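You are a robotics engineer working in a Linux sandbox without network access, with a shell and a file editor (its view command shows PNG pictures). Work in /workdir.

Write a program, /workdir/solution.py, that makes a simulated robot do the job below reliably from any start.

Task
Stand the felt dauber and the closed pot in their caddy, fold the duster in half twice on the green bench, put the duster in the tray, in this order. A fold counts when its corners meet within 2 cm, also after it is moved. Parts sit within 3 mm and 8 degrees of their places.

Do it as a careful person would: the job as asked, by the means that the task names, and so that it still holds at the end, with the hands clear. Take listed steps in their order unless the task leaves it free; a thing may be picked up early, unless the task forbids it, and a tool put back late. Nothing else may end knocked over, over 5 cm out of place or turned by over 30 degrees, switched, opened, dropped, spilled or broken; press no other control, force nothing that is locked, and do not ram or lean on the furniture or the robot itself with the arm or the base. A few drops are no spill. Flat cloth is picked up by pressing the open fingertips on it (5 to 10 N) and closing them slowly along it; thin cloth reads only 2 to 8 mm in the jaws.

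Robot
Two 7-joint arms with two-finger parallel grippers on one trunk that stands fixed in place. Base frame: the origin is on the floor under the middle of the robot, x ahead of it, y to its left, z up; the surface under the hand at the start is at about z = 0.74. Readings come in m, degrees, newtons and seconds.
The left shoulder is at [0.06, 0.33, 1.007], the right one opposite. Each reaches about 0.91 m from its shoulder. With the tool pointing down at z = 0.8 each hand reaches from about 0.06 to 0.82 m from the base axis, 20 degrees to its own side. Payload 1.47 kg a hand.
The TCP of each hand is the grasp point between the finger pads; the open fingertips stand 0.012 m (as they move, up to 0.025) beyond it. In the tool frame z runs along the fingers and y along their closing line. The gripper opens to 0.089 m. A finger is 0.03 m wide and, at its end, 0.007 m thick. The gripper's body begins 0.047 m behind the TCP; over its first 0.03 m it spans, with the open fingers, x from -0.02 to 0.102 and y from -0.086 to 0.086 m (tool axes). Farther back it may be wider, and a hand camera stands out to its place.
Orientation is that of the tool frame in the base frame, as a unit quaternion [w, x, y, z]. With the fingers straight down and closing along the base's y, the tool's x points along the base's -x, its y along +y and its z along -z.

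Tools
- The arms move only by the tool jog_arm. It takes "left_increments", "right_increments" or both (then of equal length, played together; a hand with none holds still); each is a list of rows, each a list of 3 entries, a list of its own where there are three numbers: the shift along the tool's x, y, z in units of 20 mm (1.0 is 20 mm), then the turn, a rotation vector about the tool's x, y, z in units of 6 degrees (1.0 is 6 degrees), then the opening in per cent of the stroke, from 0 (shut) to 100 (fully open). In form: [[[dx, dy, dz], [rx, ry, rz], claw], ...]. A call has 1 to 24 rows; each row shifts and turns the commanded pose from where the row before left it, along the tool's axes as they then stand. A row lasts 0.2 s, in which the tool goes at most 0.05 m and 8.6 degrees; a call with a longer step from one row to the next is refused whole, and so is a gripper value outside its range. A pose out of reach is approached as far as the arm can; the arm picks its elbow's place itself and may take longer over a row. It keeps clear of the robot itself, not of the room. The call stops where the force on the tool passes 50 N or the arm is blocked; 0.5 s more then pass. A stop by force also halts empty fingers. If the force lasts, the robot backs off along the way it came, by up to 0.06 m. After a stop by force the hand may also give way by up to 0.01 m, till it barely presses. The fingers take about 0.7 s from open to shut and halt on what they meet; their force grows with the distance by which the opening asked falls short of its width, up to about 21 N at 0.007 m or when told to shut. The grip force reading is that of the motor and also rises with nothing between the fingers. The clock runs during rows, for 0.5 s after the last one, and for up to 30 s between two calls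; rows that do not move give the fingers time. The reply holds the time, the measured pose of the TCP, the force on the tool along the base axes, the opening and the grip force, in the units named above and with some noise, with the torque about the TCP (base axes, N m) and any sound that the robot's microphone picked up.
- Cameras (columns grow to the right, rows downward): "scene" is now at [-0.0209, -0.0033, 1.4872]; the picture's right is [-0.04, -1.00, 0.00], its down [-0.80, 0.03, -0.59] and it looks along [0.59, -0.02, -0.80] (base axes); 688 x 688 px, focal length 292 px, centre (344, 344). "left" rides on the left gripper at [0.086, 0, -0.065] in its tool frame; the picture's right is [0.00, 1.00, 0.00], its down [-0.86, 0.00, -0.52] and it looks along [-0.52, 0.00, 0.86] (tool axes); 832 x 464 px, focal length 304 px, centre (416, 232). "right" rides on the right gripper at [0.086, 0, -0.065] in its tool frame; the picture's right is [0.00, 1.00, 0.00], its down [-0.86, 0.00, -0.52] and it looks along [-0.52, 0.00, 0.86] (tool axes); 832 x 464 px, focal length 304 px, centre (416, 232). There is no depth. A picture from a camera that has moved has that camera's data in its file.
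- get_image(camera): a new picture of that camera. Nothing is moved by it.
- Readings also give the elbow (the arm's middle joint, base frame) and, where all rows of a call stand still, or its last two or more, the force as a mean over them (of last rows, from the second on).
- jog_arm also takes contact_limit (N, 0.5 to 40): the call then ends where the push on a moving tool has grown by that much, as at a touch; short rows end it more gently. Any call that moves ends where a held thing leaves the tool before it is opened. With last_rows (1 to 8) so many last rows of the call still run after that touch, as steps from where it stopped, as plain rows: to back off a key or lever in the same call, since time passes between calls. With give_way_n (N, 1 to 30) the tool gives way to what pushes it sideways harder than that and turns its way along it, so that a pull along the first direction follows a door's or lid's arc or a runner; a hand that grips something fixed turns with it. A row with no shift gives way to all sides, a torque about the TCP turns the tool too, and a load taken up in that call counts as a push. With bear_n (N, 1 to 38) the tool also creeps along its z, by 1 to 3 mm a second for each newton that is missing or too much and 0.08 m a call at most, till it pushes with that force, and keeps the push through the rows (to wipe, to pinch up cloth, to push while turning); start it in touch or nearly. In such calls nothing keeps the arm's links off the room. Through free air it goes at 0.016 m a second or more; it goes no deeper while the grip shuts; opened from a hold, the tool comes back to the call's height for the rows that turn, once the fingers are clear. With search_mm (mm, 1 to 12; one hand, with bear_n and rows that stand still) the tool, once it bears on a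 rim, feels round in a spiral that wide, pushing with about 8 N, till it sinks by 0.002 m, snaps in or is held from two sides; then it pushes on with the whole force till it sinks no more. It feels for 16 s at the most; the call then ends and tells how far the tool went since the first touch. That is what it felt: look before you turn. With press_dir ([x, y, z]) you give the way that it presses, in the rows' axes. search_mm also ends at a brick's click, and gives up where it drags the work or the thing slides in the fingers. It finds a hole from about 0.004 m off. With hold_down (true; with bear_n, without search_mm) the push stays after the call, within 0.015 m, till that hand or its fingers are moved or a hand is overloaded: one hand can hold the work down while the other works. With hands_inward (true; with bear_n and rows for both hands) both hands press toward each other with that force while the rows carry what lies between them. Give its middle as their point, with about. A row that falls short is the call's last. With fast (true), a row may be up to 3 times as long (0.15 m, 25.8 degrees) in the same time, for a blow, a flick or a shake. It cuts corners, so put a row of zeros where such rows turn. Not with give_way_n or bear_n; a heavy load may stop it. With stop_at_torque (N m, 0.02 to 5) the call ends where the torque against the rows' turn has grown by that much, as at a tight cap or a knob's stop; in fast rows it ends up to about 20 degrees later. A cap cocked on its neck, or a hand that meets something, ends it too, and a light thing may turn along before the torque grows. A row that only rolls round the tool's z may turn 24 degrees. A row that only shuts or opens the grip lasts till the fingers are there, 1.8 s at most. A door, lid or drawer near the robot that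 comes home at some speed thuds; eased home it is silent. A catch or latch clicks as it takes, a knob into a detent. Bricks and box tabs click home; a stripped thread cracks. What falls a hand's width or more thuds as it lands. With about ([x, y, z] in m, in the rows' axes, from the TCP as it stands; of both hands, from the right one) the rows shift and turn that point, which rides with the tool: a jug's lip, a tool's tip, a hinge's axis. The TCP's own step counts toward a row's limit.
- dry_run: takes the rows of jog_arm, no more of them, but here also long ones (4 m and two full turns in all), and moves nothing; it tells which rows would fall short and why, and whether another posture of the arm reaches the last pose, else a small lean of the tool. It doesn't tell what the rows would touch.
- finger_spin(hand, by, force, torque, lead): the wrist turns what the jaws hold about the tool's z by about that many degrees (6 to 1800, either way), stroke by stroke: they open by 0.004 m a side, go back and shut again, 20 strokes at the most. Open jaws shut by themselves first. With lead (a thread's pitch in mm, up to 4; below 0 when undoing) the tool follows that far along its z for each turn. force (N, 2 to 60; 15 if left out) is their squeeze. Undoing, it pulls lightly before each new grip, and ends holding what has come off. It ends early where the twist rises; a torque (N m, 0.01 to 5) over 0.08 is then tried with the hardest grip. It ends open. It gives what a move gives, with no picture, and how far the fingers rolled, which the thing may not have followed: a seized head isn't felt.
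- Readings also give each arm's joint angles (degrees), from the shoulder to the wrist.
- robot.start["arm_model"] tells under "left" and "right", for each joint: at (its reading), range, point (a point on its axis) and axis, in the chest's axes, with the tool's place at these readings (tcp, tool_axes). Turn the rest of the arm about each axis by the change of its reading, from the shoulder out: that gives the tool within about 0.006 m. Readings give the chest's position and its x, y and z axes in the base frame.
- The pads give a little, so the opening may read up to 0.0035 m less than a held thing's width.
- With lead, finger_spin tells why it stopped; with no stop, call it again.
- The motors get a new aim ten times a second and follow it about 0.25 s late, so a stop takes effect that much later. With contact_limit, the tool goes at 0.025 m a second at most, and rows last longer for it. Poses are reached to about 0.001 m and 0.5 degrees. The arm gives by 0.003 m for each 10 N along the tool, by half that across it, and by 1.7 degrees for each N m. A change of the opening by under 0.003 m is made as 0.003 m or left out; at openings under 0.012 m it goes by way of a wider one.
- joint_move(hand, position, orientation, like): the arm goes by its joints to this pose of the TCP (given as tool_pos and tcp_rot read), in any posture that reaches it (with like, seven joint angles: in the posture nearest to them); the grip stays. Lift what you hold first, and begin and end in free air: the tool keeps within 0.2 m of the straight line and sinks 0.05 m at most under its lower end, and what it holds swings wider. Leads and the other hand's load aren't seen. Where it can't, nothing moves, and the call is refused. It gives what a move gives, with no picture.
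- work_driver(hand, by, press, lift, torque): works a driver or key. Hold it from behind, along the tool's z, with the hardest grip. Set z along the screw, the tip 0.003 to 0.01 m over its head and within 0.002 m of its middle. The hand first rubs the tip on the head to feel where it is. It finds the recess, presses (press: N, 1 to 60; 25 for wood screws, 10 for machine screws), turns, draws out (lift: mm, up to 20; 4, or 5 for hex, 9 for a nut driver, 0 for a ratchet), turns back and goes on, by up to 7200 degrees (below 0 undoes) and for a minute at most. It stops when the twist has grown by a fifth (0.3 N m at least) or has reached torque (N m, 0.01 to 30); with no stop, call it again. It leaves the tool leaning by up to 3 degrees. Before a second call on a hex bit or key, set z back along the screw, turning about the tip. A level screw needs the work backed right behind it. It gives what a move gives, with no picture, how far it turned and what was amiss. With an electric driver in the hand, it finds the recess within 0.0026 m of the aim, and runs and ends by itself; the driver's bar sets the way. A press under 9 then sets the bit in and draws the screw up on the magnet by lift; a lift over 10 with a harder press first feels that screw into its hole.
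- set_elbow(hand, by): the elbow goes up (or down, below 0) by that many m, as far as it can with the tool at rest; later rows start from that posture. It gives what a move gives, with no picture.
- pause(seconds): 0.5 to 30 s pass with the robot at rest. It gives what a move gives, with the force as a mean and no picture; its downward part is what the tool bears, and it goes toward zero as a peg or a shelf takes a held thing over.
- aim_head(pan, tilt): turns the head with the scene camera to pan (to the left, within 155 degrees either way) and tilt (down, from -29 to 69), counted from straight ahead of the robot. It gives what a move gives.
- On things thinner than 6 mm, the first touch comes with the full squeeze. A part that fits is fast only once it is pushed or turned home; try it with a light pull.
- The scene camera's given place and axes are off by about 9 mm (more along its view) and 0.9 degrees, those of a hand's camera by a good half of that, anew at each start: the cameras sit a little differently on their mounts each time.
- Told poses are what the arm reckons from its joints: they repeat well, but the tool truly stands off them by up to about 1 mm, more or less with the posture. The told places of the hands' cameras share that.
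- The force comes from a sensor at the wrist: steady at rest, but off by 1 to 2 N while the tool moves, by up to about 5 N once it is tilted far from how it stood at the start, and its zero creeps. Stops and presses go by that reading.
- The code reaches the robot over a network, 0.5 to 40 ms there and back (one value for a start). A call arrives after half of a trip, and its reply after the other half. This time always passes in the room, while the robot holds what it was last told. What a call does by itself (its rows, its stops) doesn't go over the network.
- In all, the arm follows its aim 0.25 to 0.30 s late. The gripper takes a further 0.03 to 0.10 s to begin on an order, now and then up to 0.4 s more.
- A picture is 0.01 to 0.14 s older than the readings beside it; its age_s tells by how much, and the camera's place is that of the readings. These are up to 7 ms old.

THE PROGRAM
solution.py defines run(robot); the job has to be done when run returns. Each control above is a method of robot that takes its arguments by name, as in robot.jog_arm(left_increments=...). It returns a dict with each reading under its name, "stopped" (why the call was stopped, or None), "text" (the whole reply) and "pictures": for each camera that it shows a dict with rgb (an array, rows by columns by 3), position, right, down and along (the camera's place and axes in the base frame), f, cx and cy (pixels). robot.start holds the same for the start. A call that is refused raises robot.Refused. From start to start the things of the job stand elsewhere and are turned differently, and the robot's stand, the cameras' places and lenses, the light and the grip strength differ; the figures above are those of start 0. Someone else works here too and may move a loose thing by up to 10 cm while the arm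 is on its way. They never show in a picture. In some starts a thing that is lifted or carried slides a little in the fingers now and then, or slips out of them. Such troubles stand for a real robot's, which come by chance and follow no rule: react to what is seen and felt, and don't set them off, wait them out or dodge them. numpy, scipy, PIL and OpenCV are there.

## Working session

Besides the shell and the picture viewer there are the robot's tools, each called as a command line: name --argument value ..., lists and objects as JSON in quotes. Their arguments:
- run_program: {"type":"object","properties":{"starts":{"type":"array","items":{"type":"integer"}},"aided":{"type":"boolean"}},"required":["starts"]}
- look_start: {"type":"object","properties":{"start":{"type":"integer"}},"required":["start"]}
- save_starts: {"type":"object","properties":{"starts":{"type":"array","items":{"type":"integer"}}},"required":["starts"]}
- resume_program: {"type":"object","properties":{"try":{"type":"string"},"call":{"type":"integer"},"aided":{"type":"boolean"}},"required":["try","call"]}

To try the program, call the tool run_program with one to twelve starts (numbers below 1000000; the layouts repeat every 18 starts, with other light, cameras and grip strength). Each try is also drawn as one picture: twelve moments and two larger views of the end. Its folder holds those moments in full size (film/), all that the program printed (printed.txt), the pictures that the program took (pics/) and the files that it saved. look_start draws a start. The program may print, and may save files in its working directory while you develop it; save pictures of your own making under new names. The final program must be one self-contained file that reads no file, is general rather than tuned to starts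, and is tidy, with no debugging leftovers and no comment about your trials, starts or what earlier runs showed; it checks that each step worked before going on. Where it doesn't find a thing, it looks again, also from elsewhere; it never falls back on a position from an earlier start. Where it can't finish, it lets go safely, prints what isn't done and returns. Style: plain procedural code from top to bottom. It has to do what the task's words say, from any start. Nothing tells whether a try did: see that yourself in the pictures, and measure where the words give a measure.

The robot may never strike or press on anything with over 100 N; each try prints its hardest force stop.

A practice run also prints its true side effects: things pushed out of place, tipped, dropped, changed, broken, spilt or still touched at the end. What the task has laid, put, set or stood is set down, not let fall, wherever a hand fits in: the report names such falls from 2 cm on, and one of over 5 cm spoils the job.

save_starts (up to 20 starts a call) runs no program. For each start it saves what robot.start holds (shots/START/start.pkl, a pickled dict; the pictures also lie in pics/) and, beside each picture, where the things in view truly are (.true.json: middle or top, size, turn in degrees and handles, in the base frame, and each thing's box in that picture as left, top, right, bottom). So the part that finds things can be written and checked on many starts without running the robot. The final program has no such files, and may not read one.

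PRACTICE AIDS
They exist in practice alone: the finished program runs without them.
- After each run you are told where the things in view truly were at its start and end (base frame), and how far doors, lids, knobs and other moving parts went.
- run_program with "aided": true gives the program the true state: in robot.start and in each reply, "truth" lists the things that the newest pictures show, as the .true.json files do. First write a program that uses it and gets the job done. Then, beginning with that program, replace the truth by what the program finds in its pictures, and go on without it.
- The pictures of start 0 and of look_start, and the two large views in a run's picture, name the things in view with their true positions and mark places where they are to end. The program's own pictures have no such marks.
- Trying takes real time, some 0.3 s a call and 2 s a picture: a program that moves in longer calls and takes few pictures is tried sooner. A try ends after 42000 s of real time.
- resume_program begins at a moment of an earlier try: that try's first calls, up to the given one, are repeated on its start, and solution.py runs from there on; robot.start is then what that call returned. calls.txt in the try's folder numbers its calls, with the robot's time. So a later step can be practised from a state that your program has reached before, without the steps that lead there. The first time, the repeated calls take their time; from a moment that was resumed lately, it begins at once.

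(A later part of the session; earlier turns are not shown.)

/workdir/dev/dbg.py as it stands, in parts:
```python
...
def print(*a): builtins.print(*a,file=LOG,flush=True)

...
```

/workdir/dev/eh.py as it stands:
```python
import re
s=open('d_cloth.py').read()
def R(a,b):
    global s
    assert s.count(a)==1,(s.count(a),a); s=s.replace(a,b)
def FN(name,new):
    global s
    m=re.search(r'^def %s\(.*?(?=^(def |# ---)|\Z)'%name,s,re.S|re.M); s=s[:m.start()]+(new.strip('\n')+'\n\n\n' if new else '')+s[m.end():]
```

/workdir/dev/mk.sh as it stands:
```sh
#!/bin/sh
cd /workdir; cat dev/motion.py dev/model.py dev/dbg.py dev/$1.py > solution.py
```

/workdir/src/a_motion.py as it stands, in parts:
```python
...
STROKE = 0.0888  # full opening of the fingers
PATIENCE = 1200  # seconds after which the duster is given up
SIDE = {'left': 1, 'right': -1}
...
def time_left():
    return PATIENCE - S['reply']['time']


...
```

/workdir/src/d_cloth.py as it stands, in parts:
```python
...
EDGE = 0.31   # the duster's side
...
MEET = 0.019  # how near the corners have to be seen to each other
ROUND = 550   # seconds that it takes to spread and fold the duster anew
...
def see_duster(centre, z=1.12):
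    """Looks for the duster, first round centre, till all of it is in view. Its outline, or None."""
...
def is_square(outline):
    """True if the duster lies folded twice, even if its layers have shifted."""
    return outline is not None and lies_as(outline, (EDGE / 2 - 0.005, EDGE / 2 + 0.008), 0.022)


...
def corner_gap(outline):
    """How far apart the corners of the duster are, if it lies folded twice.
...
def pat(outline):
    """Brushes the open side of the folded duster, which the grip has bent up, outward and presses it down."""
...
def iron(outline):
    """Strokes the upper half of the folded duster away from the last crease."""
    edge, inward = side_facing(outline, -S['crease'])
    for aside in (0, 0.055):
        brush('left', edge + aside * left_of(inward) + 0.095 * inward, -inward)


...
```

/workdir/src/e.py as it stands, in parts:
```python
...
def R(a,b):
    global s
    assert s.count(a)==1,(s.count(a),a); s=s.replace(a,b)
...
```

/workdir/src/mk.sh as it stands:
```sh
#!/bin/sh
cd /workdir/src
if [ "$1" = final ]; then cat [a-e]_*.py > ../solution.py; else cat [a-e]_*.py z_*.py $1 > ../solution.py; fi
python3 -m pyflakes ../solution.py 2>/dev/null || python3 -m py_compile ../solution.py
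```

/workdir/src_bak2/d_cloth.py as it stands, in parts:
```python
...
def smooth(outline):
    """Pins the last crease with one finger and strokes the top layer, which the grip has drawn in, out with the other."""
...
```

```bash
cd /workdir; cp -r src src_bak21; cd src; cat ../dev/eh.py - > e.py <<'EOF'
R('''        for smooth, limit in ((pat, 0.013), (iron, MEET)):
            if is_square(outline):
                smooth(outline)
                outline = see_duster(outline.mean(0), 0.97)
                if corner_gap(outline) < limit:
                    return outline
        if is_square(outline) and time_left() < ROUND:
            return outline
''','''        if is_square(outline):
            pat(outline)
            outline = see_duster(outline.mean(0), 0.97)
        if 0.013 < corner_gap(outline) < EDGE:
            iron(outline)
            outline = see_duster(outline.mean(0), 0.97)
        if corner_gap(outline) < MEET or (is_square(outline) and time_left() < ROUND):
            return outline
''')
open('d_cloth.py','w').write(s)
EOF
python3 e.py; sed -i 's/^PATIENCE = 1200/PATIENCE = 1450/' a_motion.py; sed -n 126,145p d_cloth.py; sh mk.sh final; wc -l ../solution.py; grep -n "hook\|open(\|print(\|truth\|pickle" ../solution.py; cat a_motion.py | sed -n 1,60p
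```

```text
def lies_as(outline, measures, slack, stray=1):
    """True if the outline is a rectangle of these measures (short, long) within the slack, with sides that stray no farther."""
    middles, strays = sides_of(outline)
    return strays < stray and (abs(np.sort(length(middles[:2] - middles[2:])) - BLUR - measures) < slack).all()


def is_strip(outline):
    """True if the duster lies folded once, with its edges together."""
    leeway = min(S['leeway'], 0.008)
    return outline is not None and lies_as(outline, (EDGE / 2, EDGE), (0.009 + leeway / 2, 0.015 + leeway), 0.018 + leeway)


def is_square(outline):
    """True if the duster lies folded twice, even if its layers have shifted."""
    return outline is not None and lies_as(outline, (EDGE / 2 - 0.005, EDGE / 2 + 0.008), 0.022)


def closed_corner(outline):
1312 ../solution.py
1312:    print(f'Not done: {left_over}.' if left_over else 'Done.')
"""Stands the dauber and the closed pot in their caddy, folds the duster twice and lays it in the tray.

A pose is [x, y, z, yaw, lean x, lean y, opening]: the TCP in metres, the turn of the hand about the upright
and the lean of its fingertips in degrees, and the opening in per cent.
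"""
import cv2
import numpy as np
from scipy.interpolate import BPoly
from scipy.ndimage import gaussian_filter1d, minimum_filter1d
from scipy.optimize import least_squares
from scipy.spatial.transform import Rotation as Rot

BENCH = 0.74     # height of the bench
TIP = 0.025      # from the TCP to the tips of the shut fingers
STROKE = 0.0888  # full opening of the fingers
PATIENCE = 1450  # seconds after which the duster is given up
SIDE = {'left': 1, 'right': -1}
OTHER = {'left': 'right', 'right': 'left'}
S = {}    # the robot, its last reply and what has been measured
AIM = {}  # the commanded pose of each hand
AT = {}   # where each rigid thing was last seen


def heading(degrees):
    return np.array([np.cos(np.radians(degrees)), np.sin(np.radians(degrees))])


def bearing(vector):
    return np.degrees(np.arctan2(vector[1], vector[0]))


def length(vector):
    return np.linalg.norm(vector, axis=-1)


def unit(vector):
    return vector / max(length(vector), 1e-9)


def left_of(vector):
    return np.array([-vector[1], vector[0]])


def nearest(angle, wanted, period=360):
    return wanted + (angle - wanted + period / 2) % period - period / 2


# ---------------------------------------------------------------- moving

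def time_left():
    return PATIENCE - S['reply']['time']


def pos(hand):
    return np.array(S['reply'][hand + '_tool_pos'], float)


def width(hand):
    return S['reply'][hand + '_grip_width']
```

```bash
cd /workdir/src; cat c_parts.py; sed -n 60,219p a_motion.py
```

```text
# ---------------------------------------------------------------- dauber, pot and lid

# For each part: the height of the grip over its foot, its width there and the opening to come down with.
GRIPS = {'dauber': (0.047, 0.019, 50), 'pot': (0.041, 0.049, 80), 'lid': (0.045, 0.018, 50)}
YAW = {'left': 255, 'right': -90}


def survey(names, first=0):
    """Looks over the bench, stretch by stretch, till these things are found. True if all are."""
    park('left')
    missing = set(names)
    for offset in np.roll([(0.15, -0.44), (0.1, -0.56), (0.2, -0.26), (0.36, -0.42), (0.06, -0.36), (0.3, -0.6)], -first, 0):
        spot = S['corner'] + offset
        hover('right', (max(spot[0], 0.32), spot[1]), 1.05, -90, 100)
        view = look('right')
        for name in sorted(missing):
            place = find(view, name, spot, 0.2)
            if place is not None:
                AT[name] = place
                missing.remove(name)
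        if not missing:
            return True
    return False


def footing(name):
    """The height of what a part stands on that is not in its seat."""
    if name == 'lid' and length((AT['lid'] - AT['pot'])[:2]) < 0.025:
        return AT['pot'][2] + 0.03
    offset = (AT[name] - AT['caddy'])[:2] @ heading(AT['caddy'][3] + np.array([0, 90]))
    return BENCH + 0.016 * (abs(offset) < [0.0675, 0.034]).all()


def inspect(hand, name, yaw):
    """Comes nearer to a part and finds it anew, till it is where it was expected. True if it is."""
    for z in (0.95, 0.87, 0.87, 0.87):
        hover(hand, AT[name][:2], z, yaw, 100)
        place = find(look(hand), name, AT[name], 0.04, footing(name))
        if place is None:
            return False
        shift, AT[name] = length((place - AT[name])[:2]), place
        if z < 0.9 and shift < 0.008:
            return True
    return False


def seat_of(name):
    return placed(np.array(SEATS[name]), AT['caddy'])


def others(name=None):
    """Points on the rigid things besides this one."""
    return np.vstack([placed(THINGS[other][0], AT[other]) for other in AT if other != name])


def choose_grip(name):
    """A hand that reaches the part and its seat, and a yaw at which the fingers have room."""
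    near = others(name) - AT[name][:3]
    near = near[near[:, 2] > 0.02, :2]
    choices = []
    for hand in ('right', 'left'):
        for turn in (0, -30, 30, -60, 60, -90):
            yaw = YAW[hand] + turn
            crowd = np.sum((abs(near @ heading(yaw)) < 0.022) & (abs(near @ heading(yaw + 90)) < GRIPS[name][2] / 200 * STROKE + 0.02))
            lean = sum(length(leaned(hand, pose_of(hand, spot[:2], BENCH + 0.05, yaw, (0, 0)))[4:6]) for spot in (AT[name], seat_of(name)))
            choices.append((lean + crowd, len(choices), hand, yaw))
    return min(choices)[2:]


def holds(hand, name):
    return abs(width(hand) - GRIPS[name][1]) < 0.006


def pick(hand, name):
    """Comes down on a standing part and grips it. True if it is held."""
    height, _, opening = GRIPS[name]
    move(hand, AT[name][:2], AT[name][2] + height + 0.05, grip=opening, rest=1)
    if move(hand, z=AT[name][2] + height, lean=(0, 0), step=0.005, contact_limit=4):
        move(hand, grip=0)
    return holds(hand, name)


def let_go(hand, name):
    if 0.003 < width(hand) < GRIPS[name][1] + 0.014:
        move(hand, grip=(GRIPS[name][1] + 0.014) / STROKE * 100, rest=1)
    rise(hand, 0.86)


def carry(hand, name, spot):
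    """Carries the held part just over what is in the way, to above a spot. True if it is still held."""
    points, way = others(name), spot[:2] - AIM[hand][:2]
    along = np.clip((points[:, :2] - AIM[hand][:2]) @ unit(way), 0, length(way))
    in_way = length(points[:, :2] - AIM[hand][:2] - np.outer(along, unit(way))) < THINGS[name][2] / 2 + 0.012
    z = np.max(points[in_way, 2], initial=spot[2] + 0.012) + 0.012 + GRIPS[name][0]
    travel({hand: [pose_of(hand, z=z), pose_of(hand, spot[:2], z, YAW[hand], (0, 0))]}, step=0.02, rest=1)
    return holds(hand, name)


def insert(hand, name):
    """Lowers the held part into its seat, feeling for it if need be. True if it has sunk in."""
    home = seat_of(name)[2] + GRIPS[name][0]
    if move(hand, z=home - 0.006, step=0.005, contact_limit=4):
        return False
    if pos(hand)[2] < home + 0.016:
        play({hand: [AIM[hand]] * 8}, bear_n=10)
        if pos(hand)[2] > home + 0.007:
            play({hand: [AIM[hand]] * 3}, bear_n=10, search_mm=6)
    return pos(hand)[2] < home + 0.007


def seated(hand, name):
    """Looks at the caddy from above. True if the part is seen in its seat."""
    for _ in range(2):
        hover(hand, seat_of('pot')[:2] / 2 + seat_of('dauber')[:2] / 2, 0.9, YAW[hand], 100)
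        view = look(hand)
        caddy = find(view, 'caddy', AT['caddy'], 0.04)
        if caddy is not None:
            AT['caddy'] = caddy
            seat = seat_of(name)
            place = find(view, name, seat, 0.02, seat[2])
            if place is not None:
                AT[name] = place
            return place is not None and length(place[:2] - seat[:2]) < 0.004
        if not survey(['caddy']):
            return False
    return False


def stow(name):
    """Brings a part to its seat. True once it is seen there."""
    for attempt in range(6):
        hand, yaw = choose_grip(name)
        park(OTHER[hand])
        if seated(hand, name):
            return True
        if not inspect(hand, name, yaw):
            survey([name], attempt)
            continue
        start = AT[name].copy()
        if pick(hand, name) and carry(hand, name, seat_of(name)) and not insert(hand, name) and carry(hand, name, start):
            move(hand, z=start[2] + GRIPS[name][0] - 0.01, step=0.005, contact_limit=4)
        let_go(hand, name)
    return seated(hand, name)


def load(hand):
    """The force and the torque on the tool."""
    return np.array([S['reply'][hand + '_force'], S['reply'][hand + '_torque']])


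def frame(pose):
    """The tool's axes in a pose."""
    lean = Rot.from_rotvec(np.radians([pose[5], -pose[4], 0]))
    return (lean * Rot.from_euler('z', pose[3], degrees=True)).as_matrix() @ np.diag([-1., 1, -1])


def measured(hand):
    """The pose that the readings tell."""
    w, x, y, z = S['reply'][hand + '_tcp_rot']
    axes = Rot.from_quat([x, y, z, w]).as_matrix()
    lean = np.degrees(np.arccos(np.clip(-axes[2, 2], -1, 1))) * unit(axes[:2, 2])
    upright = Rot.from_rotvec(np.radians([-lean[1], lean[0], 0])).as_matrix() @ axes
    return np.r_[pos(hand), nearest(bearing(-upright[:, 0]), AIM[hand][3]), lean, AIM[hand][6]]


def pose_of(hand, xy=None, z=None, yaw=None, lean=None, grip=None):
    """The hand's commanded pose with some entries changed."""
    pose = AIM[hand].copy()
    for value, entry in ((xy, slice(0, 2)), (z, 2), (yaw, 3), (lean, slice(4, 6)), (grip, 6)):
        if value is not None:
            pose[entry] = value
    return pose


def shoulder(hand):
    return S['chest'] + S['model'][hand]['point'][0]


def wrist_ray(hand, pose):
    return pose[:3] - 0.247 * frame(pose)[:, 2] - shoulder(hand)


def in_reach(hand, pose):
    return 0.235 < length(wrist_ray(hand, pose)) < 0.705


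def leaned(hand, pose, line=None):
    """The pose with as much added lean as brings it within reach; if a line is given, along that line only."""
    pose, away = pose.copy(), unit((pose[:3] - shoulder(hand))[:2])
    if line is not None:
        away = line * np.sign(line @ away)
    while not in_reach(hand, pose) and length(pose[4:6]) < 45:
        pose[4:6] += away * np.sign(length(wrist_ray(hand, pose)) - 0.5)
    return pose


def forward(hand, joints):
    """Elbow, TCP and tool axes at these joint angles."""
    model = S['model'][hand]
    turns = Rot.from_rotvec(np.array(model['axis']) * np.radians(joints - model['at'])[:, None]).as_matrix()
    axes, shift, points = np.eye(3), S['chest'], []
    for turn, point in zip(turns, np.array(model['point'])):
        points.append(axes @ point + shift)
        shift = shift + axes @ (point - turn @ point)
        axes = axes @ turn
    return points[3], axes @ model['tcp'] + shift, axes @ np.array(model['tool_axes']).T


def posture(hand, pose):
    """Joint angles that reach the pose with the elbow swung outward, or None."""
    side, wanted, ray = SIDE[hand], frame(pose), unit(wrist_ray(hand, pose))
    outward = unit(side * np.cross([0, 0, 1], ray))
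    normal = heading(-30) @ [outward, side * np.cross(ray, outward)]

    def miss(joints):
        elbow, tcp, axes = forward(hand, joints)
        return np.r_[tcp - pose[:3], 0.3 * Rot.from_matrix(wanted.T @ axes).as_rotvec(), 0.05 * (elbow - shoulder(hand)) @ normal]

    limits = np.array(S['model'][hand]['range']) + [6, -6]
    limits[1, 0] = 0
    guess = [-side * bearing(ray) - 60, 40, 70, 120, -35, 55, side * (pose[3] - bearing(ray)) - 155]
    solved = least_squares(miss, np.clip(guess, limits[:, 0] + 1, limits[:, 1] - 1), bounds=limits.T, x_scale=50, max_nfev=60)
    return solved.x if length(solved.fun[:6]) < 0.001 else None


def swing(hand, pose):
    """Moves by the joints into a roomy posture. True if that was possible."""
    joints = posture(hand, pose)
    if joints is None:
        return False
    x, y, z, w = Rot.from_matrix(frame(pose)).as_quat()
    try:
        S['reply'] = S['robot'].joint_move(hand=hand, position=pose[:3].tolist(), orientation=[w, x, y, z], like=joints.tolist())
    except S['robot'].Refused:
        return False
    AIM[hand] = np.r_[pose[:6], AIM[hand][6]]
    if S['reply']['stopped']:
        AIM[hand] = measured(hand)
    return not S['reply']['stopped']


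def play(paths, **options):
    """Runs equally long lists of poses, one row each. True if they were run to the end."""
    for first in range(0, len(next(iter(paths.values()))), 24):
        rows = {hand + '_increments': [] for hand in paths}
        for hand, poses in paths.items():
            for pose in poses[first:first + 24]:
                back = frame(AIM[hand]).T
                shift = back @ (pose[:3] - AIM[hand][:3]) / 0.02
                turn = np.degrees(Rot.from_matrix(back @ frame(pose)).as_rotvec()) / 6
                rows[hand + '_increments'].append([shift.tolist(), turn.tolist(), float(np.clip(pose[6], 0, 100))])
                AIM[hand] = pose
        S['reply'] = S['robot'].jog_arm(**rows, **options)
        cut = S['reply']['stopped'] or 'out of reach' in S['reply']['text']
        for hand in paths:
            if cut or 'bear_n' in options or length(pos(hand) - AIM[hand][:3]) > 0.015:
                AIM[hand] = measured(hand)
        if cut:
            return False
    return True


def travel(ways, step=0.035, rest=0, **options):
    """Takes one hand, or both in step, through their lists of poses."""
    paths = {hand: [AIM[hand]] for hand in ways}
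    for goals in zip(*ways.values()):
        changes = [goal - paths[hand][-1] for hand, goal in zip(ways, goals)]
        count = max(max(length(d[:3]) / step, (abs(d[3]) + length(d[4:6])) / 8, 1) for d in changes)
        for hand, goal in zip(ways, goals):
            paths[hand] += list(np.linspace(paths[hand][-1], goal, int(np.ceil(count - 1e-6)) + 1)[1:])
    return play({hand: path[1:] + [path[-1]] * rest for hand, path in paths.items()}, **options)


def move(hand, xy=None, z=None, yaw=None, lean=None, grip=None, **options):
    return travel({hand: [pose_of(hand, xy, z, yaw, lean, grip)]}, **options)


def rise(hand, z):
    """Lifts a hand that is lower than z. A stop that letting go has caused is passed over."""
    for _ in range(2):
        if AIM[hand][2] < z - 0.005:
            travel({hand: [leaned(hand, pose_of(hand, z=z))]})


def hover(hand, xy, z, yaw, grip=None, lean=(0, 0)):
    """Takes an empty hand over everything on the bench to a pose. True if it got there."""
    goal = leaned(hand, pose_of(hand, xy, z, yaw, lean, grip))
    far = length(goal[:2] - AIM[hand][:2]) > 0.2 or abs(yaw - AIM[hand][3]) > 40
    level = max(z, 0.98 if far else 0.85)
    rise(hand, level)
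    above = leaned(hand, pose_of(hand, xy, level, yaw, lean, grip))
    if far:
        swing(hand, above)
    return travel({hand: [above, goal]}) or travel({hand: [above, goal]})


def park(hand):
    """Takes a hand out of the other one's way, sideways at first where the two are close."""
    spot, gap = np.array([0.42, SIDE[hand] * 0.56]), (AIM[hand] - AIM[OTHER[hand]])[:2]
    if length(AIM[hand][:2] - spot) > 0.02:
        if length(gap) < 0.26:
            travel({hand: [leaned(hand, pose_of(hand, AIM[OTHER[hand]][:2] + 0.28 * unit(gap), max(AIM[hand][2], 0.88)))]})
        hover(hand, spot, 1.06, 270 if hand == 'left' else -150, 100)
```

run_program --starts '[372,373,374,375,376,377,378,379]'

```text
start 372: the program ran to its end; ended at 445 s after 253 calls; force stops 0; side effects: none; picture: runs/189_start372/film.png
truly, at the start (base frame, m): caddy middle [0.362, -0.191, 0.748], turned -90.0 degrees; turned pot middle [0.374, -0.062, 0.759], turned 154.0 degrees; turned lid middle [0.27, -0.208, 0.756], turned 119.0 degrees; felt dauber middle [0.294, -0.285, 0.767], turned 69.0 degrees; duster middle [0.426, 0.143, 0.76], its own corners [[0.452, 0.2, 0.741], [0.522, 0.138, 0.761], [0.326, 0.075, 0.741], [0.396, 0.222, 0.741]], 27% lying open; green bench top [0.54, -0.32, 0.74], turned 180.0 degrees; tray top [0.554, -0.215, 0.745], turned -93.0 degrees; maple pillar middle [0.312, -0.373, 0.822], turned -90.0 degrees; maple pillar middle [0.312, -0.421, 0.822], turned -90.0 degrees; maple pillar middle [0.312, -0.469, 0.822], turned -90.0 degrees; red candle middle [0.258, -0.373, 0.78], turned -90.0 degrees; vane wheel middle [0.478, -0.43, 0.763], turned -90.0 degrees; tray middle [0.554, -0.215, 0.755], turned -93.0 degrees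; red candle middle [0.258, -0.421, 0.78], turned -90.0 degrees; maple pillar middle [0.312, -0.517, 0.822], turned -90.0 degrees; pillar rack middle [0.285, -0.445, 0.752], turned -90.0 degrees
truly, at the end (base frame, m): caddy middle [0.362, -0.191, 0.748], turned -90.0 degrees; turned pot middle [0.363, -0.163, 0.763], turned 154.0 degrees; turned lid middle [0.363, -0.163, 0.79], turned 120.0 degrees; felt dauber middle [0.363, -0.234, 0.771], turned 69.0 degrees; duster middle [0.556, -0.226, 0.748], its own corners [[0.527, -0.131, 0.751], [0.519, -0.13, 0.746], [0.517, -0.131, 0.748], [0.518, -0.125, 0.749]], 25% lying open; green bench top [0.54, -0.32, 0.74], turned 180.0 degrees; tray top [0.554, -0.215, 0.745], turned -93.0 degrees; maple pillar middle [0.312, -0.517, 0.822], turned -90.0 degrees; maple pillar middle [0.312, -0.469, 0.822], turned -90.0 degrees; maple pillar middle [0.312, -0.421, 0.822], turned -90.0 degrees; red tape gun middle [0.404, 0.45, 0.769], turned 0.0 degrees; pyramid base middle [0.445, -0.64, 0.755], turned -90.0 degrees; postal carton right wall middle [0.38, 0.62, 0.744], turned to 2.0 degrees (shut 90.0, open 0.0); postal carton back wall middle [0.38, 0.65, 0.751], turned to 178.0 degrees (shut 90.0, open 0.0); maple pillar middle [0.312, -0.373, 0.822], turned -90.0 degrees; postal carton back top flap middle [0.469, 0.65, 0.751], turned to 0.0 degrees (shut 90.0, open 0.0)
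truly, parts that move: postal carton right wall turns from 90 (shut) to 0 (open) degrees: 2 at the start, 2 to 2 on the way, 2 at the end; postal carton back wall turns from 90 (shut) to 0 (open) degrees: 178 at the start, 178 to 178 on the way, 178 at the end; postal carton right top flap turns from 90 (shut) to 0 (open) degrees: -0 at the start, -0 to -0 on the way, -0 at the end; postal carton back top flap turns from 90 (shut) to 0 (open) degrees: 0 at the start, 0 to 0 on the way, 0 at the end; postal carton right bottom flap turns from 90 (shut) to 0 (open) degrees: -0 at the start, -0 to -0 on the way, -0 at the end; postal carton back bottom flap turns from 90 (shut) to 0 (open) degrees: 0 at the start, 0 to 0 on the way, 0 at the end; postal carton left wall turns from 90 (shut) to 0 (open) degrees: 2 at the start, 2 to 2 on the way, 2 at the end; postal carton left top flap turns from 90 (shut) to 0 (open) degrees: 0 at the start, 0 to 0 on the way, 0 at the end
Done.

start 373: the program ran to its end; ended at 1751 s after 905 calls; force stops 0; side effects: none; picture: runs/189_start373/film.png
truly, at the start (base frame, m): caddy middle [0.362, -0.254, 0.748], turned -96.0 degrees; turned pot middle [0.344, -0.103, 0.759], turned 115.0 degrees; turned lid middle [0.254, -0.158, 0.756], turned -43.0 degrees; felt dauber middle [0.276, -0.243, 0.767], turned -179.0 degrees; duster middle [0.339, 0.118, 0.756], its own corners [[0.386, 0.133, 0.741], [0.436, 0.072, 0.763], [0.235, 0.087, 0.741], [0.288, 0.209, 0.741]], 29% lying open; green bench top [0.54, -0.32, 0.74], turned 180.0 degrees; tray top [0.554, -0.174, 0.745], turned -108.0 degrees; maple pillar middle [0.312, -0.373, 0.822], turned -90.0 degrees; maple pillar middle [0.312, -0.421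, 0.822], turned -90.0 degrees; maple pillar middle [0.312, -0.469, 0.822], turned -90.0 degrees; red candle middle [0.258, -0.373, 0.78], turned -90.0 degrees; tray middle [0.554, -0.174, 0.755], turned -108.0 degrees; red candle middle [0.258, -0.421, 0.78], turned -90.0 degrees; maple pillar middle [0.312, -0.517, 0.822], turned -90.0 degrees; vane wheel middle [0.478, -0.43, 0.763], turned -90.0 degrees; pillar rack middle [0.285, -0.445, 0.752], turned -90.0 degrees
truly, at the end (base frame, m): caddy middle [0.364, -0.252, 0.748], turned -96.0 degrees; turned pot middle [0.367, -0.224, 0.763], turned 117.0 degrees; turned lid middle [0.366, -0.224, 0.79], turned -43.0 degrees; felt dauber middle [0.36, -0.295, 0.771], turned -179.0 degrees; duster middle [0.557, -0.177, 0.749], its own corners [[0.506, -0.084, 0.749], [0.505, -0.084, 0.749], [0.503, -0.09, 0.758], [0.508, -0.096, 0.758]], 26% lying open; green bench top [0.54, -0.32, 0.74], turned 180.0 degrees; tray top [0.554, -0.174, 0.745], turned -108.0 degrees; maple pillar middle [0.312, -0.517, 0.822], turned -90.0 degrees; maple pillar middle [0.312, -0.469, 0.822], turned -90.0 degrees; maple pillar middle [0.312, -0.421, 0.822], turned -90.0 degrees; red tape gun middle [0.404, 0.45, 0.769], turned 0.0 degrees; pyramid base middle [0.445, -0.64, 0.755], turned -90.0 degrees; postal carton right wall middle [0.38, 0.62, 0.744], turned to 2.0 degrees (shut 90.0, open 0.0); postal carton back wall middle [0.38, 0.65, 0.751], turned to 178.0 degrees (shut 90.0, open 0.0); maple pillar middle [0.312, -0.373, 0.822], turned -90.0 degrees; postal carton back top flap middle [0.469, 0.65, 0.751], turned to 0.0 degrees (shut 90.0, open 0.0)
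truly, parts that move: postal carton right wall turns from 90 (shut) to 0 (open) degrees: 2 at the start, 2 to 2 on the way, 2 at the end; postal carton back wall turns from 90 (shut) to 0 (open) degrees: 178 at the start, 178 to 178 on the way, 178 at the end; postal carton right top flap turns from 90 (shut) to 0 (open) degrees: -0 at the start, -0 to -0 on the way, -0 at the end; postal carton back top flap turns from 90 (shut) to 0 (open) degrees: 0 at the start, 0 to 0 on the way, 0 at the end; postal carton right bottom flap turns from 90 (shut) to 0 (open) degrees: -0 at the start, -0 to -0 on the way, -0 at the end; postal carton back bottom flap turns from 90 (shut) to 0 (open) degrees: 0 at the start, 0 to 0 on the way, 0 at the end; postal carton left wall turns from 90 (shut) to 0 (open) degrees: 2 at the start, 2 to 2 on the way, 2 at the end; postal carton left top flap turns from 90 (shut) to 0 (open) degrees: 0 at the start, 0 to 0 on the way, 0 at the end
Done.

start 374: the program ran to its end; ended at 882 s after 481 calls; force stops 0; side effects: none; picture: runs/189_start374/film.png
truly, at the start (base frame, m): caddy middle [0.379, -0.198, 0.748], turned -100.0 degrees; turned pot middle [0.334, -0.01, 0.759], turned 93.0 degrees; turned lid middle [0.229, -0.037, 0.756], turned -78.0 degrees; felt dauber middle [0.291, -0.254, 0.767], turned 161.0 degrees; duster middle [0.383, 0.165, 0.756], its own corners [[0.423, 0.178, 0.741], [0.479, 0.126, 0.767], [0.268, 0.14, 0.741], [0.371, 0.252, 0.741]], 28% lying open; green bench top [0.54, -0.27, 0.74], turned 180.0 degrees; tray top [0.576, -0.152, 0.745], turned -98.0 degrees; maple pillar middle [0.312, -0.323, 0.822], turned -90.0 degrees; maple pillar middle [0.312, -0.371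, 0.822], turned -90.0 degrees; maple pillar middle [0.312, -0.419, 0.822], turned -90.0 degrees; red candle middle [0.258, -0.323, 0.78], turned -90.0 degrees; red candle middle [0.258, -0.371, 0.78], turned -90.0 degrees; vane wheel middle [0.478, -0.38, 0.763], turned -90.0 degrees; maple pillar middle [0.312, -0.467, 0.822], turned -90.0 degrees; pillar rack middle [0.285, -0.395, 0.752], turned -90.0 degrees; red candle middle [0.258, -0.419, 0.78], turned -90.0 degrees
truly, at the end (base frame, m): caddy middle [0.38, -0.197, 0.748], turned -100.0 degrees; turned pot middle [0.385, -0.169, 0.763], turned 93.0 degrees; turned lid middle [0.386, -0.169, 0.79], turned -78.0 degrees; felt dauber middle [0.373, -0.24, 0.771], turned 161.0 degrees; duster middle [0.569, -0.16, 0.747], its own corners [[0.506, -0.076, 0.748], [0.51, -0.07, 0.749], [0.507, -0.082, 0.755], [0.504, -0.078, 0.748]], 26% lying open; green bench top [0.54, -0.27, 0.74], turned 180.0 degrees; tray top [0.576, -0.152, 0.745], turned -98.0 degrees; maple pillar middle [0.312, -0.467, 0.822], turned -90.0 degrees; red tape gun middle [0.404, 0.5, 0.769], turned 0.0 degrees; maple pillar middle [0.312, -0.419, 0.822], turned -90.0 degrees; pyramid base middle [0.445, -0.59, 0.755], turned -90.0 degrees; fan shaft middle [0.258, -0.734, 0.825], turned -90.0 degrees; turned tree middle [0.258, -0.546, 0.783], turned -90.0 degrees; maple pillar middle [0.312, -0.371, 0.822], turned -90.0 degrees; turned tree middle [0.258, -0.593, 0.783], turned -90.0 degrees; turned tree middle [0.258, -0.64, 0.783], turned -90.0 degrees
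truly, parts that move: postal carton right wall turns from 90 (shut) to 0 (open) degrees: 2 at the start, 2 to 2 on the way, 2 at the end; postal carton back wall turns from 90 (shut) to 0 (open) degrees: 178 at the start, 178 to 178 on the way, 178 at the end; postal carton back top flap turns from 90 (shut) to 0 (open) degrees: 0 at the start, 0 to 0 on the way, 0 at the end; postal carton right bottom flap turns from 90 (shut) to 0 (open) degrees: -0 at the start, -0 to -0 on the way, -0 at the end; postal carton back bottom flap turns from 90 (shut) to 0 (open) degrees: 0 at the start, 0 to 0 on the way, 0 at the end; postal carton left wall turns from 90 (shut) to 0 (open) degrees: 2 at the start, 2 to 2 on the way, 2 at the end; postal carton left top flap turns from 90 (shut) to 0 (open) degrees: 0 at the start, 0 to 0 on the way, 0 at the end
Done.

start 375: the program ran to its end; ended at 1029 s after 530 calls; force stops 0; side effects: wx cloth is still touched; picture: runs/189_start375/film.png
truly, at the start (base frame, m): caddy middle [0.438, -0.146, 0.748], turned -92.0 degrees; turned pot middle [0.386, 0.039, 0.759], turned -133.0 degrees; turned lid middle [0.35, -0.149, 0.756], turned -88.0 degrees; felt dauber middle [0.357, -0.258, 0.767], turned -164.0 degrees; duster middle [0.46, 0.248, 0.757], its own corners [[0.49, 0.302, 0.741], [0.559, 0.223, 0.763], [0.369, 0.167, 0.741], [0.426, 0.317, 0.741]], 28% lying open; green bench top [0.64, -0.27, 0.74], turned 180.0 degrees; tray top [0.633, -0.104, 0.745], turned -96.0 degrees; maple pillar middle [0.412, -0.323, 0.822], turned -90.0 degrees; maple pillar middle [0.412, -0.371, 0.822], turned -90.0 degrees; red candle middle [0.358, -0.323, 0.78], turned -90.0 degrees; maple pillar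 middle [0.412, -0.419, 0.822], turned -90.0 degrees; red candle middle [0.358, -0.371, 0.78], turned -90.0 degrees; maple pillar middle [0.412, -0.467, 0.822], turned -90.0 degrees; red tape gun middle [0.504, 0.5, 0.769], turned 0.0 degrees; red candle middle [0.358, -0.419, 0.78], turned -90.0 degrees; pillar rack middle [0.385, -0.395, 0.752], turned -90.0 degrees
truly, at the end (base frame, m): caddy middle [0.439, -0.146, 0.748], turned -92.0 degrees; turned pot middle [0.44, -0.118, 0.763], turned -133.0 degrees; turned lid middle [0.44, -0.118, 0.79], turned -88.0 degrees; felt dauber middle [0.437, -0.189, 0.771], turned -165.0 degrees; duster middle [0.451, -0.573, 0.944], its own corners [[0.408, -0.575, 0.827], [0.474, -0.598, 0.792], [0.479, -0.529, 0.865], [0.393, -0.482, 0.968]], 17% lying open; green bench top [0.64, -0.27, 0.74], turned 180.0 degrees; tray top [0.633, -0.104, 0.745], turned -96.0 degrees; maple pillar middle [0.412, -0.467, 0.822], turned -90.0 degrees; fan shaft middle [0.358, -0.734, 0.825], turned -90.0 degrees; maple pillar middle [0.412, -0.419, 0.822], turned -90.0 degrees; turned tree middle [0.358, -0.546, 0.783], turned -90.0 degrees; turned tree middle [0.358, -0.593, 0.783], turned -90.0 degrees; turned tree middle [0.358, -0.64, 0.783], turned -90.0 degrees; red candle middle [0.358, -0.467, 0.78], turned -90.0 degrees; maple pillar middle [0.412, -0.371, 0.822], turned -90.0 degrees; turned tree middle [0.358, -0.687, 0.783], turned -90.0 degrees
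truly, parts that move: postal carton back bottom flap turns from 90 (shut) to 0 (open) degrees: 0 at the start, 0 to 0 on the way, 0 at the end; postal carton back wall turns from 90 (shut) to 0 (open) degrees: 178 at the start, 178 to 178 on the way, 178 at the end; postal carton back top flap turns from 90 (shut) to 0 (open) degrees: 0 at the start, 0 to 0 on the way, 0 at the end; postal carton front bottom flap turns from 90 (shut) to 0 (open) degrees: 0 at the start, 0 to 0 on the way, 0 at the end; postal carton left bottom flap turns from 90 (shut) to 0 (open) degrees: 0 at the start, 0 to 0 on the way, 0 at the end
Not done: the duster is not seen to lie in the tray with its corners together.

start 376: the program ran to its end; ended at 469 s after 269 calls; force stops 0; side effects: none; picture: runs/189_start376/film.png
truly, at the start (base frame, m): caddy middle [0.443, -0.146, 0.748], turned -100.0 degrees; turned pot middle [0.346, -0.168, 0.759], turned 165.0 degrees; turned lid middle [0.419, -0.015, 0.756], turned 44.0 degrees; felt dauber middle [0.394, -0.253, 0.767], turned -131.0 degrees; duster middle [0.442, 0.207, 0.754], its own corners [[0.511, 0.195, 0.742], [0.531, 0.154, 0.761], [0.318, 0.185, 0.741], [0.442, 0.3, 0.741]], 30% lying open; green bench top [0.64, -0.27, 0.74], turned 180.0 degrees; tray top [0.642, -0.118, 0.745], turned -76.0 degrees; maple pillar middle [0.412, -0.323, 0.822], turned -90.0 degrees; maple pillar middle [0.412, -0.371, 0.822], turned -90.0 degrees; red candle middle [0.358, -0.323, 0.78], turned -90.0 degrees; maple pillar middle [0.412, -0.419, 0.822], turned -90.0 degrees; red candle middle [0.358, -0.371, 0.78], turned -90.0 degrees; maple pillar middle [0.412, -0.467, 0.822], turned -90.0 degrees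; red candle middle [0.358, -0.419, 0.78], turned -90.0 degrees; pillar rack middle [0.385, -0.395, 0.752], turned -90.0 degrees; vane wheel middle [0.578, -0.38, 0.763], turned -90.0 degrees
truly, at the end (base frame, m): caddy middle [0.443, -0.145, 0.748], turned -100.0 degrees; turned pot middle [0.448, -0.117, 0.763], turned 166.0 degrees; turned lid middle [0.448, -0.117, 0.79], turned 45.0 degrees; felt dauber middle [0.436, -0.188, 0.771], turned -131.0 degrees; duster middle [0.64, -0.128, 0.748], its own corners [[0.586, -0.049, 0.752], [0.575, -0.042, 0.746], [0.572, -0.046, 0.746], [0.572, -0.046, 0.747]], 26% lying open; green bench top [0.64, -0.27, 0.74], turned 180.0 degrees; tray top [0.643, -0.121, 0.745], turned -76.0 degrees; maple pillar middle [0.412, -0.467, 0.822], turned -90.0 degrees; fan shaft middle [0.358, -0.734, 0.825], turned -90.0 degrees; maple pillar middle [0.412, -0.419, 0.822], turned -90.0 degrees; turned tree middle [0.358, -0.546, 0.783], turned -90.0 degrees; turned tree middle [0.358, -0.593, 0.783], turned -90.0 degrees; turned tree middle [0.358, -0.64, 0.783], turned -90.0 degrees; red candle middle [0.358, -0.467, 0.78], turned -90.0 degrees; maple pillar middle [0.412, -0.371, 0.822], turned -90.0 degrees; turned tree middle [0.358, -0.687, 0.783], turned -90.0 degrees
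truly, parts that move: postal carton right bottom flap turns from 90 (shut) to 0 (open) degrees: -0 at the start, -0 to -0 on the way, -0 at the end; postal carton back bottom flap turns from 90 (shut) to 0 (open) degrees: 0 at the start, 0 to 0 on the way, 0 at the end; postal carton back wall turns from 90 (shut) to 0 (open) degrees: 178 at the start, 178 to 178 on the way, 178 at the end; postal carton back top flap turns from 90 (shut) to 0 (open) degrees: 0 at the start, 0 to 0 on the way, 0 at the end; postal carton front bottom flap turns from 90 (shut) to 0 (open) degrees: 0 at the start, 0 to 0 on the way, 0 at the end; postal carton left bottom flap turns from 90 (shut) to 0 (open) degrees: 0 at the start, 0 to 0 on the way, 0 at the end
Done.

start 377: the program ran to its end; ended at 471 s after 274 calls; force stops 0; side effects: none; picture: runs/189_start377/film.png
truly, at the start (base frame, m): caddy middle [0.446, -0.238, 0.748], turned -93.0 degrees; turned pot middle [0.414, -0.117, 0.759], turned -85.0 degrees; turned lid middle [0.338, -0.058, 0.756], turned 94.0 degrees; felt dauber middle [0.444, -0.362, 0.767], turned -46.0 degrees; duster middle [0.421, 0.124, 0.755], its own corners [[0.469, 0.142, 0.741], [0.524, 0.085, 0.765], [0.32, 0.093, 0.742], [0.384, 0.208, 0.741]], 28% lying open; green bench top [0.64, -0.37, 0.74], turned 180.0 degrees; tray top [0.646, -0.225, 0.745], turned -66.0 degrees; maple pillar middle [0.412, -0.423, 0.822], turned -90.0 degrees; maple pillar middle [0.412, -0.471, 0.822], turned -90.0 degrees; red candle middle [0.358, -0.423, 0.78], turned -90.0 degrees; maple pillar middle [0.412, -0.519, 0.822], turned -90.0 degrees; red candle middle [0.358, -0.471, 0.78], turned -90.0 degrees; maple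 pillar middle [0.412, -0.567, 0.822], turned -90.0 degrees; red candle middle [0.358, -0.519, 0.78], turned -90.0 degrees; pillar rack middle [0.385, -0.495, 0.752], turned -90.0 degrees; vane wheel middle [0.578, -0.48, 0.763], turned -90.0 degrees
truly, at the end (base frame, m): caddy middle [0.446, -0.238, 0.748], turned -92.0 degrees; turned pot middle [0.448, -0.21, 0.763], turned -84.0 degrees; turned lid middle [0.449, -0.21, 0.79], turned 98.0 degrees; felt dauber middle [0.444, -0.281, 0.771], turned -48.0 degrees; duster middle [0.646, -0.229, 0.748], its own corners [[0.574, -0.167, 0.751], [0.559, -0.16, 0.75], [0.565, -0.164, 0.75], [0.563, -0.168, 0.751]], 26% lying open; green bench top [0.64, -0.37, 0.74], turned 180.0 degrees; tray top [0.646, -0.225, 0.745], turned -66.0 degrees; maple pillar middle [0.412, -0.567, 0.822], turned -90.0 degrees; maple pillar middle [0.412, -0.519, 0.822], turned -90.0 degrees; maple pillar middle [0.412, -0.471, 0.822], turned -90.0 degrees; maple pillar middle [0.412, -0.423, 0.822], turned -90.0 degrees; red candle middle [0.358, -0.567, 0.78], turned -90.0 degrees; red candle middle [0.358, -0.519, 0.78], turned -90.0 degrees; turned tree middle [0.358, -0.646, 0.783], turned -90.0 degrees; red candle middle [0.358, -0.471, 0.78], turned -90.0 degrees; postal carton back bottom flap middle [0.391, 0.6, 0.751], turned to 0.0 degrees (shut 90.0, open 0.0)
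truly, parts that move: postal carton back bottom flap turns from 90 (shut) to 0 (open) degrees: 0 at the start, 0 to 0 on the way, 0 at the end; postal carton back wall turns from 90 (shut) to 0 (open) degrees: 178 at the start, 178 to 178 on the way, 178 at the end; postal carton back top flap turns from 90 (shut) to 0 (open) degrees: 0 at the start, 0 to 0 on the way, 0 at the end; postal carton front bottom flap turns from 90 (shut) to 0 (open) degrees: 0 at the start, 0 to 0 on the way, 0 at the end; postal carton left bottom flap turns from 90 (shut) to 0 (open) degrees: 0 at the start, 0 to 0 on the way, 0 at the end; postal carton left wall turns from 90 (shut) to 0 (open) degrees: 2 at the start, 2 to 2 on the way, 2 at the end; postal carton left top flap turns from 90 (shut) to 0 (open) degrees: 0 at the start, 0 to 0 on the way, 0 at the end
Done.

start 378: the program ran to its end; ended at 607 s after 348 calls; force stops 0; side effects: none; picture: runs/189_start378/film.png
truly, at the start (base frame, m): caddy middle [0.496, -0.263, 0.748], turned -86.0 degrees; turned pot middle [0.501, -0.103, 0.759], turned -87.0 degrees; turned lid middle [0.41, -0.083, 0.756], turned -51.0 degrees; felt dauber middle [0.403, -0.231, 0.767], turned -127.0 degrees; duster middle [0.547, 0.089, 0.759], its own corners [[0.579, 0.126, 0.743], [0.646, 0.093, 0.761], [0.447, 0.03, 0.741], [0.511, 0.157, 0.744]], 25% lying open; green bench top [0.69, -0.37, 0.74], turned 180.0 degrees; tray top [0.69, -0.236, 0.745], turned -115.0 degrees; maple pillar middle [0.462, -0.423, 0.822], turned -90.0 degrees; maple pillar middle [0.462, -0.471, 0.822], turned -90.0 degrees; red candle middle [0.408, -0.423, 0.78], turned -90.0 degrees; red candle middle [0.408,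 -0.471, 0.78], turned -90.0 degrees; maple pillar middle [0.462, -0.519, 0.822], turned -90.0 degrees; red candle middle [0.408, -0.519, 0.78], turned -90.0 degrees; maple pillar middle [0.462, -0.567, 0.822], turned -90.0 degrees; pillar rack middle [0.435, -0.495, 0.752], turned -90.0 degrees; red candle middle [0.408, -0.567, 0.78], turned -90.0 degrees
truly, at the end (base frame, m): caddy middle [0.497, -0.263, 0.748], turned -86.0 degrees; turned pot middle [0.495, -0.235, 0.763], turned -87.0 degrees; turned lid middle [0.496, -0.235, 0.79], turned -52.0 degrees; felt dauber middle [0.5, -0.306, 0.771], turned -126.0 degrees; duster middle [0.693, -0.252, 0.748], its own corners [[0.667, -0.159, 0.749], [0.652, -0.151, 0.746], [0.654, -0.156, 0.747], [0.655, -0.154, 0.748]], 26% lying open; green bench top [0.69, -0.37, 0.74], turned 180.0 degrees; tray top [0.69, -0.236, 0.745], turned -115.0 degrees; maple pillar middle [0.462, -0.567, 0.822], turned -90.0 degrees; maple pillar middle [0.462, -0.519, 0.822], turned -90.0 degrees; maple pillar middle [0.462, -0.471, 0.822], turned -90.0 degrees; maple pillar middle [0.462, -0.423, 0.822], turned -90.0 degrees; red candle middle [0.408, -0.567, 0.78], turned -90.0 degrees; red candle middle [0.408, -0.519, 0.78], turned -90.0 degrees; turned tree middle [0.408, -0.646, 0.783], turned -90.0 degrees; red candle middle [0.408, -0.471, 0.78], turned -90.0 degrees; turned tree middle [0.408, -0.693, 0.783], turned -90.0 degrees
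truly, parts that move: postal carton back bottom flap turns from 90 (shut) to 0 (open) degrees: 0 at the start, 0 to 0 on the way, 0 at the end; postal carton back wall turns from 90 (shut) to 0 (open) degrees: 178 at the start, 178 to 178 on the way, 178 at the end; postal carton back top flap turns from 90 (shut) to 0 (open) degrees: 0 at the start, 0 to 0 on the way, 0 at the end; postal carton front bottom flap turns from 90 (shut) to 0 (open) degrees: 0 at the start, 0 to 0 on the way, 0 at the end; postal carton left bottom flap turns from 90 (shut) to 0 (open) degrees: 0 at the start, 0 to 0 on the way, 0 at the end; postal carton left wall turns from 90 (shut) to 0 (open) degrees: 2 at the start, 2 to 2 on the way, 2 at the end; postal carton left top flap turns from 90 (shut) to 0 (open) degrees: 0 at the start, 0 to 0 on the way, 0 at the end
Done.

start 379: the program ran to its end; ended at 455 s after 263 calls; force stops 0; side effects: none; picture: runs/189_start379/film.png
truly, at the start (base frame, m): caddy middle [0.397, -0.249, 0.748], turned -96.0 degrees; turned pot middle [0.304, -0.088, 0.759], turned -106.0 degrees; turned lid middle [0.295, -0.236, 0.756], turned -151.0 degrees; felt dauber middle [0.398, -0.358, 0.767], turned 32.0 degrees; duster middle [0.403, 0.031, 0.756], its own corners [[0.436, 0.053, 0.741], [0.491, -0.007, 0.764], [0.294, -0.011, 0.741], [0.383, 0.107, 0.741]], 26% lying open; green bench top [0.59, -0.37, 0.74], turned 180.0 degrees; tray top [0.581, -0.246, 0.745], turned -82.0 degrees; maple pillar middle [0.362, -0.423, 0.822], turned -90.0 degrees; maple pillar middle [0.362, -0.471, 0.822], turned -90.0 degrees; maple pillar middle [0.362, -0.519, 0.822], turned -90.0 degrees; red candle middle [0.308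, -0.423, 0.78], turned -90.0 degrees; red candle middle [0.308, -0.471, 0.78], turned -90.0 degrees; maple pillar middle [0.362, -0.567, 0.822], turned -90.0 degrees; red candle middle [0.308, -0.519, 0.78], turned -90.0 degrees; pillar rack middle [0.335, -0.495, 0.752], turned -90.0 degrees; vane wheel middle [0.528, -0.48, 0.763], turned -90.0 degrees
truly, at the end (base frame, m): caddy middle [0.398, -0.248, 0.748], turned -96.0 degrees; turned pot middle [0.402, -0.221, 0.763], turned -106.0 degrees; turned lid middle [0.402, -0.22, 0.79], turned -148.0 degrees; felt dauber middle [0.394, -0.291, 0.771], turned 32.0 degrees; duster middle [0.571, -0.255, 0.748], its own corners [[0.512, -0.173, 0.749], [0.506, -0.17, 0.746], [0.506, -0.177, 0.747], [0.505, -0.172, 0.747]], 26% lying open; green bench top [0.59, -0.37, 0.74], turned 180.0 degrees; tray top [0.581, -0.246, 0.745], turned -82.0 degrees; maple pillar middle [0.362, -0.567, 0.822], turned -90.0 degrees; maple pillar middle [0.362, -0.519, 0.822], turned -90.0 degrees; maple pillar middle [0.362, -0.471, 0.822], turned -90.0 degrees; maple pillar middle [0.362, -0.423, 0.822], turned -90.0 degrees; red candle middle [0.308, -0.567, 0.78], turned -90.0 degrees; red candle middle [0.308, -0.519, 0.78], turned -90.0 degrees; postal carton back wall middle [0.43, 0.6, 0.751], turned to 178.0 degrees (shut 90.0, open 0.0); turned tree middle [0.308, -0.646, 0.783], turned -90.0 degrees; red candle middle [0.308, -0.471, 0.78], turned -90.0 degrees
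truly, parts that move: postal carton back wall turns from 90 (shut) to 0 (open) degrees: 178 at the start, 178 to 178 on the way, 178 at the end; postal carton back bottom flap turns from 90 (shut) to 0 (open) degrees: 0 at the start, 0 to 0 on the way, 0 at the end; postal carton back top flap turns from 90 (shut) to 0 (open) degrees: 0 at the start, 0 to 0 on the way, 0 at the end; postal carton front bottom flap turns from 90 (shut) to 0 (open) degrees: 0 at the start, 0 to 0 on the way, 0 at the end; postal carton left wall turns from 90 (shut) to 0 (open) degrees: 2 at the start, 2 to 2 on the way, 2 at the end; postal carton left bottom flap turns from 90 (shut) to 0 (open) degrees: 0 at the start, 0 to 0 on the way, 0 at the end; postal carton left top flap turns from 90 (shut) to 0 (open) degrees: 0 at the start, 0 to 0 on the way, 0 at the end
Done.
```

```bash
python3 - <<'EOF'
import numpy as np
from scipy.spatial.distance import pdist
D={372:[[0.527,-0.131,0.751],[0.519,-0.13,0.746],[0.517,-0.131,0.748],[0.518,-0.125,0.749]],
373:[[0.506,-0.084,0.749],[0.505,-0.084,0.749],[0.503,-0.09,0.758],[0.508,-0.096,0.758]],
374:[[0.506,-0.076,0.748],[0.51,-0.07,0.749],[0.507,-0.082,0.755],[0.504,-0.078,0.748]],
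376:[[0.586,-0.049,0.752],[0.575,-0.042,0.746],[0.572,-0.046,0.746],[0.572,-0.046,0.747]],
377:[[0.574,-0.167,0.751],[0.559,-0.16,0.75],[0.565,-0.164,0.75],[0.563,-0.168,0.751]],
378:[[0.667,-0.159,0.749],[0.652,-0.151,0.746],[0.654,-0.156,0.747],[0.655,-0.154,0.748]],
379:[[0.512,-0.173,0.749],[0.506,-0.17,0.746],[0.506,-0.177,0.747],[0.505,-0.172,0.747]]}
for k,v in D.items(): print(k, round(1000*pdist(v).max(),1))
EOF
cd /workdir/runs/189_start375; ls; ls pics | tail -8; tail -32 calls.txt | cut -c1-260
```

```text
372 11.0
373 15.3
374 13.7
376 15.5
377 16.6
378 17.3
379 7.5
calls.txt
film
film.png
pics
printed.txt
solution.py
565_right.json
565_right.png
569_right.json
569_right.png
581_right.json
581_right.png
584_right.json
584_right.png
499 985.9 s jog_arm
500 987.5 s jog_arm
501 988.7 s jog_arm
502 990.1 s jog_arm
503 991.1 s jog_arm
504 992.0 s jog_arm
505 993.5 s jog_arm
506 995.1 s joint_move
507 996.5 s jog_arm
508 996.5 s get_image
509 997.5 s jog_arm
510 998.9 s joint_move
511 1000.6 s jog_arm
512 1000.7 s get_image
513 1002.3 s jog_arm
514 1004.5 s joint_move
515 1007.1 s jog_arm
516 1008.5 s jog_arm
517 1010.4 s jog_arm
518 1011.8 s jog_arm
519 1015.2 s jog_arm
520 1016.4 s jog_arm
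521 1017.8 s jog_arm
522 1019.4 s joint_move
523 1020.7 s jog_arm
524 1020.7 s get_image
525 1022.1 s jog_arm
526 1024.1 s jog_arm
527 1024.1 s get_image
528 1025.1 s jog_arm
529 1028.1 s joint_move
530 1029.1 s jog_arm
```

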